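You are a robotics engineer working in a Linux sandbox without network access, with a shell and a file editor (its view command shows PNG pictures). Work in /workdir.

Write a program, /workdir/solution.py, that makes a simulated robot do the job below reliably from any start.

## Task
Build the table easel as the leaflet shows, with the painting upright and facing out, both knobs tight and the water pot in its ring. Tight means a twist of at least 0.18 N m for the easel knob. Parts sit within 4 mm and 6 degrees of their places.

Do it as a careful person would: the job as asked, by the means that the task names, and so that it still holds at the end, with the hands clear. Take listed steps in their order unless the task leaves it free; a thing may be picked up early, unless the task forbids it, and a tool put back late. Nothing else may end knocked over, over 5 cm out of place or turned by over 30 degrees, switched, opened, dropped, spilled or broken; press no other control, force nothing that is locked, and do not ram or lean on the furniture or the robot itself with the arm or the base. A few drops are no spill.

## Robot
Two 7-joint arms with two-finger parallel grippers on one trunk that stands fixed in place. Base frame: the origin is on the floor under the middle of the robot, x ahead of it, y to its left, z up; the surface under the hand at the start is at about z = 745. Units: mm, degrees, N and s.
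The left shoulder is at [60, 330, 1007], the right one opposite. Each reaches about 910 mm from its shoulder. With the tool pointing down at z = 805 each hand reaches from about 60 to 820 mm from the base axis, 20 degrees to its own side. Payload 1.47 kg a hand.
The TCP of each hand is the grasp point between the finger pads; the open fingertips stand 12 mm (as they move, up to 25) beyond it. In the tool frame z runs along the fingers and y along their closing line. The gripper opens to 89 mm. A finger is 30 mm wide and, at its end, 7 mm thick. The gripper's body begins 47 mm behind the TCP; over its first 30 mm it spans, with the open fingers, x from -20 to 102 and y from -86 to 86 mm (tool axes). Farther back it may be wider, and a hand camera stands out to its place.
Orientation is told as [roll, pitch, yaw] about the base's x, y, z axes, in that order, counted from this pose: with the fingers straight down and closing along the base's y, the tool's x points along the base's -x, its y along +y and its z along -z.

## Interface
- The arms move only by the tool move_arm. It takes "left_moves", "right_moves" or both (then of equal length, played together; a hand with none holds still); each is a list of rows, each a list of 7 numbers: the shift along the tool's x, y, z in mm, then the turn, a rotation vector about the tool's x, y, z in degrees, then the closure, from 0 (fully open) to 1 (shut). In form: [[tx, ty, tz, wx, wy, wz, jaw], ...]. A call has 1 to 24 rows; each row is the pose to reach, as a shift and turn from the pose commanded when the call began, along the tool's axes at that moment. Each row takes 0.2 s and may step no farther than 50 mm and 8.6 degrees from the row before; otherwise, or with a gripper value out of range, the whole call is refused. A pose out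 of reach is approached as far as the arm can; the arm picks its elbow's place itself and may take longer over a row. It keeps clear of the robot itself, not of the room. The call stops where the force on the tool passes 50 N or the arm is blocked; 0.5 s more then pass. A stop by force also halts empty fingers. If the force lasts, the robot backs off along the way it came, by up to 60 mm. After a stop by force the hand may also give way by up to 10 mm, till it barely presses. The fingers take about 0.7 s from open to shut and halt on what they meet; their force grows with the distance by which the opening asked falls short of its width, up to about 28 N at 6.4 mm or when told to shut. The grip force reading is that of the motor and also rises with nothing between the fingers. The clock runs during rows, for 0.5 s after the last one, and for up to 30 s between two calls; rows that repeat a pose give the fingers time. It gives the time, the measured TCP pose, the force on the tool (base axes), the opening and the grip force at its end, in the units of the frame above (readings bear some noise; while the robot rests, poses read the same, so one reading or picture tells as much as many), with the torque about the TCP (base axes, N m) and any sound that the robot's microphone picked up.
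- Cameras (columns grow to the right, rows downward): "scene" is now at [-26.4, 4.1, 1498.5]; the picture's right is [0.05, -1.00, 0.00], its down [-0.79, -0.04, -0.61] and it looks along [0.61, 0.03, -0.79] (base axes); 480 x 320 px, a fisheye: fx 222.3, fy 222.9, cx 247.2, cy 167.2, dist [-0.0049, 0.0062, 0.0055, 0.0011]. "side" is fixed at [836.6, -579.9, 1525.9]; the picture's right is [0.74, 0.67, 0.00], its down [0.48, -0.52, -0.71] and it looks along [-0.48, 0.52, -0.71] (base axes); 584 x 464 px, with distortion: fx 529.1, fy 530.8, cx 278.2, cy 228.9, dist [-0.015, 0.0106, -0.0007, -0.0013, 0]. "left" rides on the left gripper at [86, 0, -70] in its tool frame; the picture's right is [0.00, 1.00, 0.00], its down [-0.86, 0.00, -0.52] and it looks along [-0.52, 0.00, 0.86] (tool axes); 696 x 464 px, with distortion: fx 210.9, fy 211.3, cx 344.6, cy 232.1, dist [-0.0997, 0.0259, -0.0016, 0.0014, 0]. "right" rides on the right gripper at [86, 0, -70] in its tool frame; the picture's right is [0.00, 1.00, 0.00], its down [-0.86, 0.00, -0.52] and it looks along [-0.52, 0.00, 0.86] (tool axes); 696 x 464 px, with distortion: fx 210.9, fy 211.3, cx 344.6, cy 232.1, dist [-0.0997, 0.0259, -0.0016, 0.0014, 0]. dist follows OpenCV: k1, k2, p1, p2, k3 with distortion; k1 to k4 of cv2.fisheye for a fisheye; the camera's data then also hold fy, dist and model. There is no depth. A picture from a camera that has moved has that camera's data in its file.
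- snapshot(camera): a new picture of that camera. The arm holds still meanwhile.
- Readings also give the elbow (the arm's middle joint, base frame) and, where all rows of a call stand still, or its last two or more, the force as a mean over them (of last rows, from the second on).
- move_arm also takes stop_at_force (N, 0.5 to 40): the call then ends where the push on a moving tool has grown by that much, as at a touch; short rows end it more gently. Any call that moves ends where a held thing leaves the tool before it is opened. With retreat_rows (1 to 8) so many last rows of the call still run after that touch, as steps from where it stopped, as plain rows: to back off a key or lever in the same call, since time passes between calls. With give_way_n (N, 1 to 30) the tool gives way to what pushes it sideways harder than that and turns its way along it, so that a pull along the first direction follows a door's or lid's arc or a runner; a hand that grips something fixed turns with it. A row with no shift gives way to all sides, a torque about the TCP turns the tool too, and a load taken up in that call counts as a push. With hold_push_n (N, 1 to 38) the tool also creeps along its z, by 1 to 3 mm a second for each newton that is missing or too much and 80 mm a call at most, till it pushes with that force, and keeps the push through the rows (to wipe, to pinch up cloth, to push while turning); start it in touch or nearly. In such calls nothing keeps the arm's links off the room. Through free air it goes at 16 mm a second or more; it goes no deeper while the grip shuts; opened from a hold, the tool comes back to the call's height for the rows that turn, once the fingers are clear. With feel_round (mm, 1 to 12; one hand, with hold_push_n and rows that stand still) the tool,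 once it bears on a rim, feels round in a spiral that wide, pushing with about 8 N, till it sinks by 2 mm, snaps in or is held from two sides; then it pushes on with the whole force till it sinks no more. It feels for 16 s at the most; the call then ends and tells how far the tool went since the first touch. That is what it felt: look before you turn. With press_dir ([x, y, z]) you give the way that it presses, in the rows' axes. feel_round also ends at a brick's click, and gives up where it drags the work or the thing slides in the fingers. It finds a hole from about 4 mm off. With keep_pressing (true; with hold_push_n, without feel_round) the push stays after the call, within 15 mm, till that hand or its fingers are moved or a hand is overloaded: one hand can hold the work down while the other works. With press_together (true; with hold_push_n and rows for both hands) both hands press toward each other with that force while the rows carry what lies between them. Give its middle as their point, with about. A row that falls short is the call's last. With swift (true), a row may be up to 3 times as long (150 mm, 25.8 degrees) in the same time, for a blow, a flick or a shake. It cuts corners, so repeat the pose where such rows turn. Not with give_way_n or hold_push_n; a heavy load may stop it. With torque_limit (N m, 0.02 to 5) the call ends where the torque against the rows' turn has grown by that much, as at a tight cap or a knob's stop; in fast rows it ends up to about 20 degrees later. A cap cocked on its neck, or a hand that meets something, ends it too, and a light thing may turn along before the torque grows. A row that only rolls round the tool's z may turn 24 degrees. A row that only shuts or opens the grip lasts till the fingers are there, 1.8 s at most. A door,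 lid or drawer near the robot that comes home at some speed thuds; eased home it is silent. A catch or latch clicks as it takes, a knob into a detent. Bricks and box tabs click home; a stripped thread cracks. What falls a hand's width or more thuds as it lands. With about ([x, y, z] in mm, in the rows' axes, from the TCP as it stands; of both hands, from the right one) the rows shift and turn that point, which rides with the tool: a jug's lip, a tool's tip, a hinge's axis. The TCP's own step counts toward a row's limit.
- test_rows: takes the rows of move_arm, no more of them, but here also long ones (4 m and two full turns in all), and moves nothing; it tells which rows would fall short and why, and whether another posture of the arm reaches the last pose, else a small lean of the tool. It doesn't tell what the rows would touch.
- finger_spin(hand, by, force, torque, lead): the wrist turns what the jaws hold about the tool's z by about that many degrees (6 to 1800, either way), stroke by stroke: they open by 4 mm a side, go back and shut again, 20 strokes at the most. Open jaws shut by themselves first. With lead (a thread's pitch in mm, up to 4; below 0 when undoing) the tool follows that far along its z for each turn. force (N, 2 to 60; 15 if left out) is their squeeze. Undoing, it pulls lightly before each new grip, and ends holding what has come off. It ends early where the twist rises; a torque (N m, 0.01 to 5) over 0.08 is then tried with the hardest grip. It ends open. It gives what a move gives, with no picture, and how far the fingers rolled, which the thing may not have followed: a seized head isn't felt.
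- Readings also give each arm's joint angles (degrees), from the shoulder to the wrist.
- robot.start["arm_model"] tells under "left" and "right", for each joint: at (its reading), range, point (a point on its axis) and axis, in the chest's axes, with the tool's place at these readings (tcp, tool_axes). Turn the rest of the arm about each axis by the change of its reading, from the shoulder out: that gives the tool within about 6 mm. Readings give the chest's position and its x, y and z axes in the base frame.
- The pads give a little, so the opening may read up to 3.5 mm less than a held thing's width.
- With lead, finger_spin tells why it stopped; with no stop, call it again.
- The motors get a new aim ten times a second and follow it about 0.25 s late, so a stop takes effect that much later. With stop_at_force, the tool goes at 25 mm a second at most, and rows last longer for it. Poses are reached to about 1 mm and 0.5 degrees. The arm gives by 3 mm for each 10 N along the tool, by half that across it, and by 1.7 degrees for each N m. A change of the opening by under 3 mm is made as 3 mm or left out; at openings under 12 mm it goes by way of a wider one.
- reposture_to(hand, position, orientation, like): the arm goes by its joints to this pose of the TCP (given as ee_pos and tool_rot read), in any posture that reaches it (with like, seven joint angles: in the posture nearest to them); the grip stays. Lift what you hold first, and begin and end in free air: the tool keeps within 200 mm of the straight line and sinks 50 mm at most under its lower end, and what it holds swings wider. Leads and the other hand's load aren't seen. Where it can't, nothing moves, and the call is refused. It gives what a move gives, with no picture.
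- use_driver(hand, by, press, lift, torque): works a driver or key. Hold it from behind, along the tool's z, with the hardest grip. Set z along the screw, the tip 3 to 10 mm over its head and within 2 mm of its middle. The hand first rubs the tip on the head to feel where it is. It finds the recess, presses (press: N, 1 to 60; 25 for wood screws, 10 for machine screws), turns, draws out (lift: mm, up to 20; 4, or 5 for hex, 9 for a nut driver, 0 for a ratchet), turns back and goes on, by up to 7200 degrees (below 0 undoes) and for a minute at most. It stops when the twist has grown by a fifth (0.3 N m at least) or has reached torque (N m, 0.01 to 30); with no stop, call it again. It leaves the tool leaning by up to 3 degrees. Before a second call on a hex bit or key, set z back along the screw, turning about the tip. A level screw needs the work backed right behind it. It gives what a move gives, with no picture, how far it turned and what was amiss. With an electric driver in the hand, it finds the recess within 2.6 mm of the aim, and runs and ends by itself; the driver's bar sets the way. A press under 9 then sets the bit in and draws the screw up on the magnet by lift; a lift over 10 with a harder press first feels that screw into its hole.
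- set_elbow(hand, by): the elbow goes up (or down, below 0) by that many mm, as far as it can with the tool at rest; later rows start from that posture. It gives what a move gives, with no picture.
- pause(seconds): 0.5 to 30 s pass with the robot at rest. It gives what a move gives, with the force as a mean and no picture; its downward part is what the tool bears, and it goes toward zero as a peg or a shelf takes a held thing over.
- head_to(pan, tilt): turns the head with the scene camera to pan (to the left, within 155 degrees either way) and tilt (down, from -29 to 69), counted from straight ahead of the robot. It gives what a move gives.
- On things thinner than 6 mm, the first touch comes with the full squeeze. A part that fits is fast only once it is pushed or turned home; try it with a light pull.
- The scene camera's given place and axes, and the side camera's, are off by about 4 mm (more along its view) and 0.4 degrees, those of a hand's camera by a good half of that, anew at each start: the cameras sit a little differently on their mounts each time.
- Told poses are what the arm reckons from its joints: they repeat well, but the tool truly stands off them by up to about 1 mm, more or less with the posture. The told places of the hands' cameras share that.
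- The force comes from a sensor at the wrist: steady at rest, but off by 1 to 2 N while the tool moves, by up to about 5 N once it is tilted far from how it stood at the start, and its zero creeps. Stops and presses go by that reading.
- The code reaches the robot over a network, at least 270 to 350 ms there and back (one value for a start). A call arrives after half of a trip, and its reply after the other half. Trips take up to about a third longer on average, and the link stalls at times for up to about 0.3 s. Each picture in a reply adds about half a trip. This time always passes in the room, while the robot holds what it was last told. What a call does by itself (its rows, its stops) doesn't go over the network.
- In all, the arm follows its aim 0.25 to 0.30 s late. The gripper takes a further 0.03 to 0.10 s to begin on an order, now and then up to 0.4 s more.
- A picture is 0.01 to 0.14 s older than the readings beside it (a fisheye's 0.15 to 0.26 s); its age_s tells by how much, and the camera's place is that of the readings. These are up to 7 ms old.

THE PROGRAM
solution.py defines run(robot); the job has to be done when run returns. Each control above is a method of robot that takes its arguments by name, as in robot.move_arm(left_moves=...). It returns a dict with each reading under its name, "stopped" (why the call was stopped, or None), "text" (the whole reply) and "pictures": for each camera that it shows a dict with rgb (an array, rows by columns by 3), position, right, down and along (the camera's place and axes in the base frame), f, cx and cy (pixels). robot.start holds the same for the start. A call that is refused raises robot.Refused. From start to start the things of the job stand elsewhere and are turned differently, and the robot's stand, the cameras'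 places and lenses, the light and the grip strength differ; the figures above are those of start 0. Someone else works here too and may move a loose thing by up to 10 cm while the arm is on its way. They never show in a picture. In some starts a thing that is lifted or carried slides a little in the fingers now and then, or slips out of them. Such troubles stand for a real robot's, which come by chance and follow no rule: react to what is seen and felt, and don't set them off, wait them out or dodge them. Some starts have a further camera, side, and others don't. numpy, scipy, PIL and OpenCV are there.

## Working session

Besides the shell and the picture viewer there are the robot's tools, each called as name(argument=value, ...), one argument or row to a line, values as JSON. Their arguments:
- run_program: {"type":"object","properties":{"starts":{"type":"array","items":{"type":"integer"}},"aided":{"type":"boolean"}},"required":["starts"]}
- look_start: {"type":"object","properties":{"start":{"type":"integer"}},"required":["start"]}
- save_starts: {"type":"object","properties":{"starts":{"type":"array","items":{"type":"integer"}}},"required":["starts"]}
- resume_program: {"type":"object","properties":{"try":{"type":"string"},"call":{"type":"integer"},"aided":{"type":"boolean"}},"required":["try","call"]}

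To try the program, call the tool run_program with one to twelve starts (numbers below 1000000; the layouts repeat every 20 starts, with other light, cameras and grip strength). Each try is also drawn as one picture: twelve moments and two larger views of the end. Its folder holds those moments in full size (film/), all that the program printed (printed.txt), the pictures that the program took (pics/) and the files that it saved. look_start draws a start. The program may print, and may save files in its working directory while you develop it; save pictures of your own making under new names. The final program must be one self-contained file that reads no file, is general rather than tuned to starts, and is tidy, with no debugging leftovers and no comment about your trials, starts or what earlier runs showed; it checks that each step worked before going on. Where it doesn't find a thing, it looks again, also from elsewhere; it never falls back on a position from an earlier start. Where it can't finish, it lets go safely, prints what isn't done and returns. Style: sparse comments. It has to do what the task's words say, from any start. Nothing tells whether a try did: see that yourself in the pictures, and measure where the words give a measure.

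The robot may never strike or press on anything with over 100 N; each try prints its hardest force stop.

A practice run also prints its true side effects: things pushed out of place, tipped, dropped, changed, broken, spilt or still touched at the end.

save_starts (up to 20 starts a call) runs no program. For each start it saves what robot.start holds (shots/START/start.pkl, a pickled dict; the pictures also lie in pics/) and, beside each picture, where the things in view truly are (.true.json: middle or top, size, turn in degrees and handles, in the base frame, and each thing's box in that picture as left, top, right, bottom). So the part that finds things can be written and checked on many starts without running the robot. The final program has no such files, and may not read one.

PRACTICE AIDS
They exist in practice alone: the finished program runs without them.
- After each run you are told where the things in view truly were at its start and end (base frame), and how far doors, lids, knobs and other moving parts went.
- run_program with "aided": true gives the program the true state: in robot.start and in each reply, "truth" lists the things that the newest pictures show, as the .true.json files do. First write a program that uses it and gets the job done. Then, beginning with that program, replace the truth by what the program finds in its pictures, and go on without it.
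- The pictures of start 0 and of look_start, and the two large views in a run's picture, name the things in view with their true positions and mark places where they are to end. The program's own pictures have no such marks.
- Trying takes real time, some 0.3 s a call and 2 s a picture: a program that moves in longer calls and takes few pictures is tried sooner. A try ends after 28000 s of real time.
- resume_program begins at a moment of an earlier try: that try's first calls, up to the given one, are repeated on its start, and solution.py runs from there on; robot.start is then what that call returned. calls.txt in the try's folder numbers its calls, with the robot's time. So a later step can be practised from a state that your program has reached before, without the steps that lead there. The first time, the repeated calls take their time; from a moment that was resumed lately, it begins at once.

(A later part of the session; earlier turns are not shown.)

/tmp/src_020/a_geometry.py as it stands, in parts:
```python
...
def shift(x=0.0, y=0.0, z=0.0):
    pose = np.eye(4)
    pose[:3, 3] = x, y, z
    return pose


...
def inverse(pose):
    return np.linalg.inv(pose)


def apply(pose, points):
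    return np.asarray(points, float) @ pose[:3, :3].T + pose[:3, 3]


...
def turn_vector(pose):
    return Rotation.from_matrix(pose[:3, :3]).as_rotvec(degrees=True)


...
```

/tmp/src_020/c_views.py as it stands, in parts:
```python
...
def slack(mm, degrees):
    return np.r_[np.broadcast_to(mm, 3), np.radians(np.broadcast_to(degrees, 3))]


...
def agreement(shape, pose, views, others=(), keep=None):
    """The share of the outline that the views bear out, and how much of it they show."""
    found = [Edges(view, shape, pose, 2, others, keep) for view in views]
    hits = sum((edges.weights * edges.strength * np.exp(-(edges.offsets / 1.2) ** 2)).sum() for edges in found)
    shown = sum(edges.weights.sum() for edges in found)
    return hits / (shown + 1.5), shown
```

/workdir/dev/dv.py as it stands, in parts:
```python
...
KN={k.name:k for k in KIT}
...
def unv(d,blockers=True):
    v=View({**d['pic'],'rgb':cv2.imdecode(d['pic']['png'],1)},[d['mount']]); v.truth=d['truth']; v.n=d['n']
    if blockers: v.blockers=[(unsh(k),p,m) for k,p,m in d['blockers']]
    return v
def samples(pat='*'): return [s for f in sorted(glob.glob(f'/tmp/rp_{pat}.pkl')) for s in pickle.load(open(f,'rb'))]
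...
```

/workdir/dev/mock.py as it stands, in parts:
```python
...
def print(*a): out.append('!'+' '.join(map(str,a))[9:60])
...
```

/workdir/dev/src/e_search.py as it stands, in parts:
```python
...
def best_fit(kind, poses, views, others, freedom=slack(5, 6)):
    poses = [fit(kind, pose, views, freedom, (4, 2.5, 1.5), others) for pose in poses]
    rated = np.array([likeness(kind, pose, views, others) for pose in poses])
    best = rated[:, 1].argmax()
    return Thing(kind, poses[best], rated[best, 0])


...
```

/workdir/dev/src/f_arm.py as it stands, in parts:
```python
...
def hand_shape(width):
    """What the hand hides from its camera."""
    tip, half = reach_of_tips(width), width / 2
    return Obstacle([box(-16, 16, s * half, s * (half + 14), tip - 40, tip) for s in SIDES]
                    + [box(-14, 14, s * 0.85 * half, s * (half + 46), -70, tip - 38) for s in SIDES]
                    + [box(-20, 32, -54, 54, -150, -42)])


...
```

```bash
cd /workdir/dev; cat > t15.py <<'E'
from dv import *
S=samples(); G=[]
for s in S:
    if s['t']=='take': G.append([s])
    elif s['t']=='held': G[-1].append(s)
for name in KN:
  for g in G:
    if g[0]['kind']!=name or len(g)<3: continue
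    kind=KN[name]; o=[]
    for s in (g[0],g[min(len(g)-1,3)]):
        v=unv(s['view'],False); hand=[(hand_shape(s['width']),s['tool'])]; P=s['tool']@s['first']
        st=[s['tool']@shift(x,0,z)@s['first'] for x in (0,-3,3) for z in (0,-4,4,9,14)]
        Q=best_fit(kind,st,[v],hand,slack([4,1,4],[2,3,1])).pose
        d=apply(inverse(s['tool']),apply(Q,kind.middle))-apply(s['first'],kind.middle)
        o.append('%.2f>%.2f %s%s'%(agreement(kind,P,[v],hand)[0],agreement(kind,Q,[v],hand)[0],np.round(d,1),turn_vector(inverse(P)@Q).round().astype(int)))
    print(name[:4],s['r'][3:],v.n,' | '.join(' '.join(x.split()) for x in o),int(agreement(kind,Q,[v],hand)[1]))
E
python3 t15.py
```

```text
upri 61 75 0.52>0.57 [-1.1 0. -6. ][ 0 -1 0] | 0.22>0.56 [-1.5 -0.9 1.4][0 0 0] 73
upri 61 101 0.50>0.66 [-1.3 -0.4 -0.4][ 0 -2 0] | 0.64>0.73 [ 0.2 -0.1 0.9][0 0 0] 74
upri 65 63 0.48>0.61 [-1.8 0.2 0.7][ 0 -1 0] | 0.27>0.52 [ 0.5 -0.7 -6.2][0 1 0] 53
upri 65 89 0.35>0.62 [0.4 0.7 4.1][0 0 0] | 0.37>0.79 [-0.4 0.8 1.4][0 0 0] 72
upri 66 67 0.65>0.78 [-3.1 -0.2 -5.3][ 0 -1 0] | 0.41>0.45 [-1.2 -0.1 0.8][0 0 0] 73
upri 66 93 0.45>0.57 [-2.9 0.1 1.3][ 0 -1 0] | 0.47>0.54 [ 0.4 -0.4 3.7][ 0 -1 0] 76
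upri 72 64 0.36>0.53 [-1.7 0.3 2.9][0 0 0] | 0.48>0.40 [-0.1 -0. -5. ][0 0 0] 67
upri 72 91 0.68>0.75 [-1.9 -0.1 -1. ][ 0 -2 0] | 0.70>0.71 [-0.1 -0. 0.2][0 0 0] 71
upri 73 60 0.44>0.53 [-0.1 0.1 -6.7][ 0 -2 0] | 0.23>0.37 [ 0.8 0.6 10.5][0 1 0] 75
upri 73 87 0.50>0.60 [-0.8 0.2 -5.7][ 0 -2 0] | 0.59>0.63 [-2.8 0. -2.9][0 1 0] 60
upri 74 63 0.45>0.51 [-2. -0.1 2.3][0 0 0] | 0.39>0.47 [-1.6 0.3 1.1][0 0 0] 67
upri 74 91 0.60>0.70 [-2. -0.4 2.7][0 0 0] | 0.54>0.63 [-0.9 0.2 3.9][0 3 0] 79
upri 75 63 0.31>0.43 [-1.2 -0.4 -4. ][0 0 0] | 0.19>0.53 [0.5 1.2 0.1][0 0 0] 81
upri 75 91 0.67>0.76 [-2.6 -0.2 -1.5][ 0 -1 0] | 0.27>0.67 [0.7 1. 1.3][0 0 0] 83
upri 78 64 0.39>0.50 [-0.6 -0.3 0.8][0 0 0] | 0.33>0.43 [-1. 0.2 -1.2][0 0 0] 72
upri 78 90 0.53>0.59 [-0.1 0. 3.3][0 0 0] | 0.63>0.76 [-1.2 0.1 1.2][0 0 0] 70
pain 61 208 0.12>0.76 [-2.8 -0.3 9.4][0 0 0] | 0.09>0.73 [-2.6 -0.3 18. ][0 0 0] 50
pain 65 195 0.12>0.69 [-0.6 0.4 10.2][0 1 0] | 0.18>0.67 [-2. 0.3 9.2][0 0 0] 51
pain 66 247 0.18>0.77 [-2.8 -0.2 9.9][ 0 -1 0] | 0.20>0.72 [-2.2 0.1 9.7][0 0 0] 51
pain 72 200 0.20>0.73 [-1.7 -0.1 10.3][0 0 0] | 0.09>0.69 [-1.8 0.1 10.3][0 0 0] 49
pain 73 193 0.25>0.73 [-1.2 -0.3 12. ][0 1 0] | 0.12>0.76 [-2.7 0.2 10.3][0 0 0] 51
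pain 74 230 0.11>0.79 [-2.9 -0.4 9.4][0 0 0] | 0.18>0.69 [-3.1 -0.3 10. ][ 0 -1 0] 54
pain 75 200 0.21>0.49 [-3. 0.2 7.4][0 1 0] | 0.19>0.73 [-2.6 0.1 8.1][0 0 0] 55
pain 78 197 0.15>0.76 [-1.3 0.1 9.8][0 1 0] | 0.15>0.74 [-2.4 -0. 17.5][0 0 0] 51
ledg 61 181 0.35>0.66 [-0. -0.6 0. ][0 0 0] | 0.47>0.70 [ 0.4 -0.3 -0.2][0 0 0] 260
ledg 65 168 0.48>0.66 [-0.1 0.5 -0.2][0 0 0] | 0.60>0.76 [-0.4 0.2 0. ][1 0 0] 206
ledg 66 219 0.58>0.64 [ 0.5 -0. -0.5][ 0 -1 0] | 0.50>0.70 [-0.2 0.3 0. ][1 0 0] 201
ledg 72 172 0.40>0.67 [-0.2 -0.5 -0.3][ 0 -1 0] | 0.53>0.74 [-0.6 -0.1 -0.6][1 0 0] 194
ledg 73 165 0.42>0.63 [ 0.2 -0.5 0.2][1 0 0] | 0.50>0.65 [-0.3 0.2 -0.1][1 0 0] 188
ledg 74 202 0.61>0.72 [-0.6 -0.1 0. ][1 0 0] | 0.26>0.72 [-0.5 0.1 3.5][0 0 0] 205
ledg 75 171 0.55>0.69 [-0. -0.1 -0.5][1 0 0] | 0.22>0.75 [0.6 0.8 3.5][0 1 0] 205
ledg 78 171 0.45>0.68 [-0.3 0.1 0.1][1 0 0] | 0.55>0.73 [0.2 0.2 0.2][1 0 0] 217
clam 61 235 0.70>0.77 [ 0.3 -0.2 -0.2][0 0 0] | 0.10>0.75 [ 0.1 0.1 11. ][0 0 0] 173
clam 65 222 0.57>0.70 [ 0.1 0.3 -1.1][0 0 0] | 0.47>0.67 [-0.2 0.4 -1.3][0 0 0] 154
clam 66 274 0.33>0.37 [ 3.1 -0.1 0.9][-1 0 0] | 0.29>0.38 [ 2.6 -0.2 1.5][-1 0 0] 156
clam 66 355 0.52>0.71 [-0. 0.5 -0.5][0 0 0] | 0.62>0.71 [ 0.1 0.2 -0.5][0 0 0] 148
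clam 72 230 0.59>0.74 [ 0.2 0.3 -0.8][0 0 0] | 0.65>0.72 [-0.4 -0.1 -0. ][0 0 0] 155
clam 73 220 0.51>0.71 [-0.8 0.2 -0.2][0 0 0] | 0.42>0.73 [-0.6 -0.5 0. ][0 0 0] 143
clam 74 257 0.41>0.73 [-0.2 -0.9 0.3][ 0 -1 0] | 0.18>0.68 [-0.4 -0.4 6.4][ 0 -1 0] 175
clam 75 229 0.53>0.69 [-0.3 0.3 0.4][0 1 0] | 0.40>0.72 [-1.5 0.3 0. ][0 1 0] 150
clam 78 224 0.72>0.76 [-0.3 -0.1 0.3][0 0 0] | 0.62>0.74 [-0.6 -0.2 0.6][0 0 0] 165
head 61 262 0.45>0.81 [-0.3 0. -1.7][0 0 0] | 0.67>0.82 [-1. -0.1 0.6][0 0 0] 94
head 65 252 0.36>0.82 [-0.1 0.7 0.1][-1 0 0] | 0.59>0.80 [-0.3 -0.4 0.9][-1 -1 0] 104
head 66 384 0.55>0.78 [-0. -0. -1.7][0 0 0] | 0.61>0.82 [ 0.4 -0.3 -1.2][0 0 0] 91
head 72 260 0.39>0.68 [-0.3 -0.4 -0.1][0 1 0] | 0.66>0.77 [-0.1 0.1 -0.4][0 0 0] 71
head 73 248 0.52>0.65 [-0.3 -0.3 3.1][0 3 0] | 0.68>0.80 [-0.9 -0. 3.2][0 1 0] 68
head 74 287 0.31>0.78 [-2.9 -0.1 -2.3][1 1 0] | 0.61>0.82 [-2. -0.1 0.8][0 0 0] 100
head 74 362 0.64>0.85 [-0.3 -0.1 -0.3][2 0 0] | 0.26>0.75 [-0. -0.8 -0.3][2 0 0] 116
head 75 256 0.33>0.75 [-0.4 0.2 -2.1][0 0 0] | 0.34>0.75 [-0.3 -0.4 -2.4][0 0 0] 96
head 78 251 0.48>0.73 [-0.7 -0.4 0.1][ 1 -1 0] | 0.30>0.79 [ 0.2 -0.8 -0.1][1 0 0] 118
wate 61 559 0.27>0.65 [-1.8 -0.4 0.4][-1 1 0] | 0.37>0.63 [-2.7 -0.2 2.5][-1 0 0] 40
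wate 65 560 0.36>0.51 [-2.1 0.4 2.7][0 0 0] | 0.51>0.58 [-1.4 -0.5 3. ][0 1 0] 42
wate 66 623 0.35>0.59 [-2.3 -0.4 2.8][0 0 0] | 0.51>0.63 [-2.1 -0.2 3.2][0 0 0] 39
wate 72 509 0.39>0.56 [-2.3 0.5 3.6][0 0 0] | 0.47>0.62 [-2.1 0.8 3.7][0 0 0] 44
wate 73 483 0.23>0.66 [-2.7 0.6 1.5][ 0 -1 0] | 0.23>0.63 [-4. -0.2 2.7][0 0 0] 37
wate 75 502 0.39>0.51 [-1.8 0.8 3. ][0 0 0] | 0.45>0.62 [0. 0.2 2.3][-1 0 0] 39
wate 78 608 0.43>0.56 [-1.4 0.4 2. ][0 0 0] | 0.44>0.61 [-3. -0.1 7.1][ 0 -1 0] 43
rise 61 128 0.57>0.70 [-0.7 -0.1 0.3][0 0 0] | 0.58>0.69 [-0.5 -0.6 0.5][0 0 0] 74
rise 61 155 0.58>0.72 [-1.3 -0.2 0.9][ 0 -1 0] | 0.60>0.66 [-1. -0.3 0.9][0 1 0] 65
rise 65 115 0.20>0.69 [-1.4 0.8 0.4][ 0 -1 0] | 0.34>0.61 [-1.5 0.4 1. ][0 0 0] 74
rise 65 142 0.54>0.68 [-1. -0.5 0.4][ 0 -1 0] | 0.50>0.69 [-1.7 0.2 1.3][ 0 -1 0] 62
rise 66 140 0.37>0.49 [-0.3 0.1 -0.2][ 0 -1 0] | 0.19>0.61 [-2.4 -0. 4. ][0 0 0] 66
rise 66 165 0.59>0.69 [-0.9 0.2 0.4][ 0 -1 0] | 0.22>0.58 [-3. 0. 1.9][ 0 -2 0] 62
rise 66 193 0.36>0.40 [-2.6 0. 1.9][ 0 -1 0] | 0.31>0.62 [-2.8 0.1 3.7][0 0 0] 63
rise 72 119 0.53>0.70 [-1.6 -0.2 1.6][0 1 0] | 0.52>0.68 [-1.4 -0.2 2. ][0 1 0] 64
rise 72 146 0.35>0.50 [-0.5 0.2 -0.1][0 0 0] | 0.31>0.66 [-1.5 0. 0.5][ 0 -1 0] 62
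rise 73 113 0.37>0.67 [-1. -0.1 0.4][0 1 0] | 0.21>0.55 [-1.4 1.1 0.4][0 1 0] 82
rise 73 139 0.13>0.40 [-1.7 0.2 0.5][ 0 -1 0] | 0.21>0.68 [-2.2 -0.3 0.8][ 0 -1 0] 67
rise 74 117 0.53>0.68 [-0.8 0.2 0.8][0 2 0] | 0.47>0.66 [-1.2 0.2 1.1][1 1 0] 63
rise 74 143 0.59>0.67 [-1.4 0.1 1.6][1 0 0] | 0.49>0.64 [-1.4 0.2 1.1][1 1 0] 64
rise 75 117 0.49>0.61 [-1. 0.6 0.8][0 0 0] | 0.51>0.57 [-0.7 0.6 0.6][0 0 0] 64
rise 75 143 0.52>0.53 [-0.6 0.1 0.6][0 0 0] | 0.25>0.58 [-0.4 1. 1.4][0 0 0] 84
rise 78 118 0.37>0.66 [-0.9 0.2 0.4][0 1 0] | 0.42>0.64 [-1.3 0.1 0.9][0 1 0] 61
rise 78 144 0.56>0.67 [-0.7 0.5 0.7][0 1 0] | 0.51>0.64 [-0.5 0.4 0.9][0 1 0] 64
knob 61 286 0.33>0.41 [-1.3 -0.4 0.6][0 0 0] | 0.48>0.82 [-2.3 -0.2 1.5][0 0 0] 28
knob 61 306 0.23>0.60 [-1. -0.3 -0.3][0 0 0] | 0.17>0.93 [-1.5 0.1 -0. ][ 0 -1 0] 33
knob 61 431 0.37>0.49 [-2.8 0.1 2.3][0 0 0] | 0.18>0.56 [ 0.8 -0.2 1.7][ 0 -3 0] 34
knob 61 454 0.21>0.40 [-3. -0.4 1.7][0 0 0] | 0.03>0.90 [-1.1 -0.6 -2.3][0 0 0] 32
knob 65 278 0.17>0.38 [-1.2 0.6 0.3][0 0 0] | 0.23>0.86 [-3. 0.4 1.5][0 0 0] 28
knob 65 298 0.35>0.42 [-0.9 0.4 0.3][0 0 0] | 0.39>0.92 [-2.2 0.4 1.2][0 0 0] 32
knob 65 425 0.11>0.15 [0. 0.4 0.1][0 0 0] | 0.55>0.90 [-2. 0.6 1.3][0 0 0] 32
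knob 66 412 0.31>0.54 [-2.5 0.5 1.5][ 0 -1 0] | 0.30>0.76 [-2.4 0.1 1.2][ 0 -1 0] 35
knob 66 517 0.23>0.49 [-0.4 0.4 -0.6][0 0 0] | 0.69>0.89 [ 0.2 -0.8 -0.3][ 1 -1 0] 32
knob 72 296 0.53>0.58 [ 0. 0.1 -0.3][0 1 0] | 0.26>0.94 [-1.4 0.7 0.1][ 0 -1 0] 31
knob 72 404 0.62>0.66 [-1.3 0.1 1.1][0 0 0] | 0.50>0.91 [-2.4 0.5 1.6][0 0 0] 34
knob 73 276 0.42>0.48 [-1.6 0.5 1.1][0 0 0] | 0.35>0.94 [-2.5 0.1 1.3][0 0 0] 31
knob 73 381 0.30>0.49 [ 2. 0.6 -2.4][0 0 0] | 0.06>0.88 [-2.9 -0.6 0.5][0 0 0] 33
knob 75 283 0.24>0.46 [-1.4 0.5 0.4][0 0 0] | 0.33>0.87 [-2.1 0.7 0.9][ 0 -1 0] 32
knob 75 393 0.44>0.49 [-1.6 -0. 1. ][0 0 0] | 0.22>0.86 [-2.9 1. 1.1][0 0 0] 32
knob 78 304 0.45>0.46 [-2.1 0. 1.7][0 0 0] | 0.74>0.88 [-1.9 0.2 1.6][ 0 -1 0] 32
knob 78 417 0.41>0.48 [-3.4 0. 2.5][0 1 0] | 0.44>0.86 [-2.9 0.6 1.9][0 2 0] 31
knob 78 497 0.25>0.62 [-1.1 0.5 0.1][ 0 -1 0] | 0.04>0.92 [-1.5 0.5 -1.7][0 0 0] 30
```

```bash
cd /workdir; ls; ls dev dev/src; wc dev/src/*.py
```

```text
__pycache__
dev
lg
pics
runs
shots
solution.py
start0
tr.py
dev:
c_parts_old.py
dv.py
e1.py
e2.py
e3.py
e4.py
e5.py
e6.py
e7.py
e8.py
ed.py
ex.py
lib0.py
m1.txt
m2.txt
meas.py
mk.sh
mock.py
mock2.py
mock3.py
p1.py
rp.py
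src
st.py
t.py
t1.py
t10.py
t11.py
t12.py
t13.py
t14.py
t15.py
t2.py
t3.py
t4.py
t5.py
t6.py
t7.py
t8.py
t9.py
trace.py
viz.py
x1.py

dev/src:
a_geometry.py
b_shapes.py
c_views.py
d_parts.py
e_search.py
f_arm.py
g_bench.py
h_handling.py
i_steps.py
  129   322  2840 dev/src/a_geometry.py
  156  1038  7899 dev/src/b_shapes.py
  203  1342 11024 dev/src/c_views.py
   97   693  5015 dev/src/d_parts.py
  256  1815 14723 dev/src/e_search.py
  208  1222 10053 dev/src/f_arm.py
  274  1734 15101 dev/src/g_bench.py
  218  1534 12342 dev/src/h_handling.py
  264  1436 12713 dev/src/i_steps.py
 1805 11136 91710 total
```

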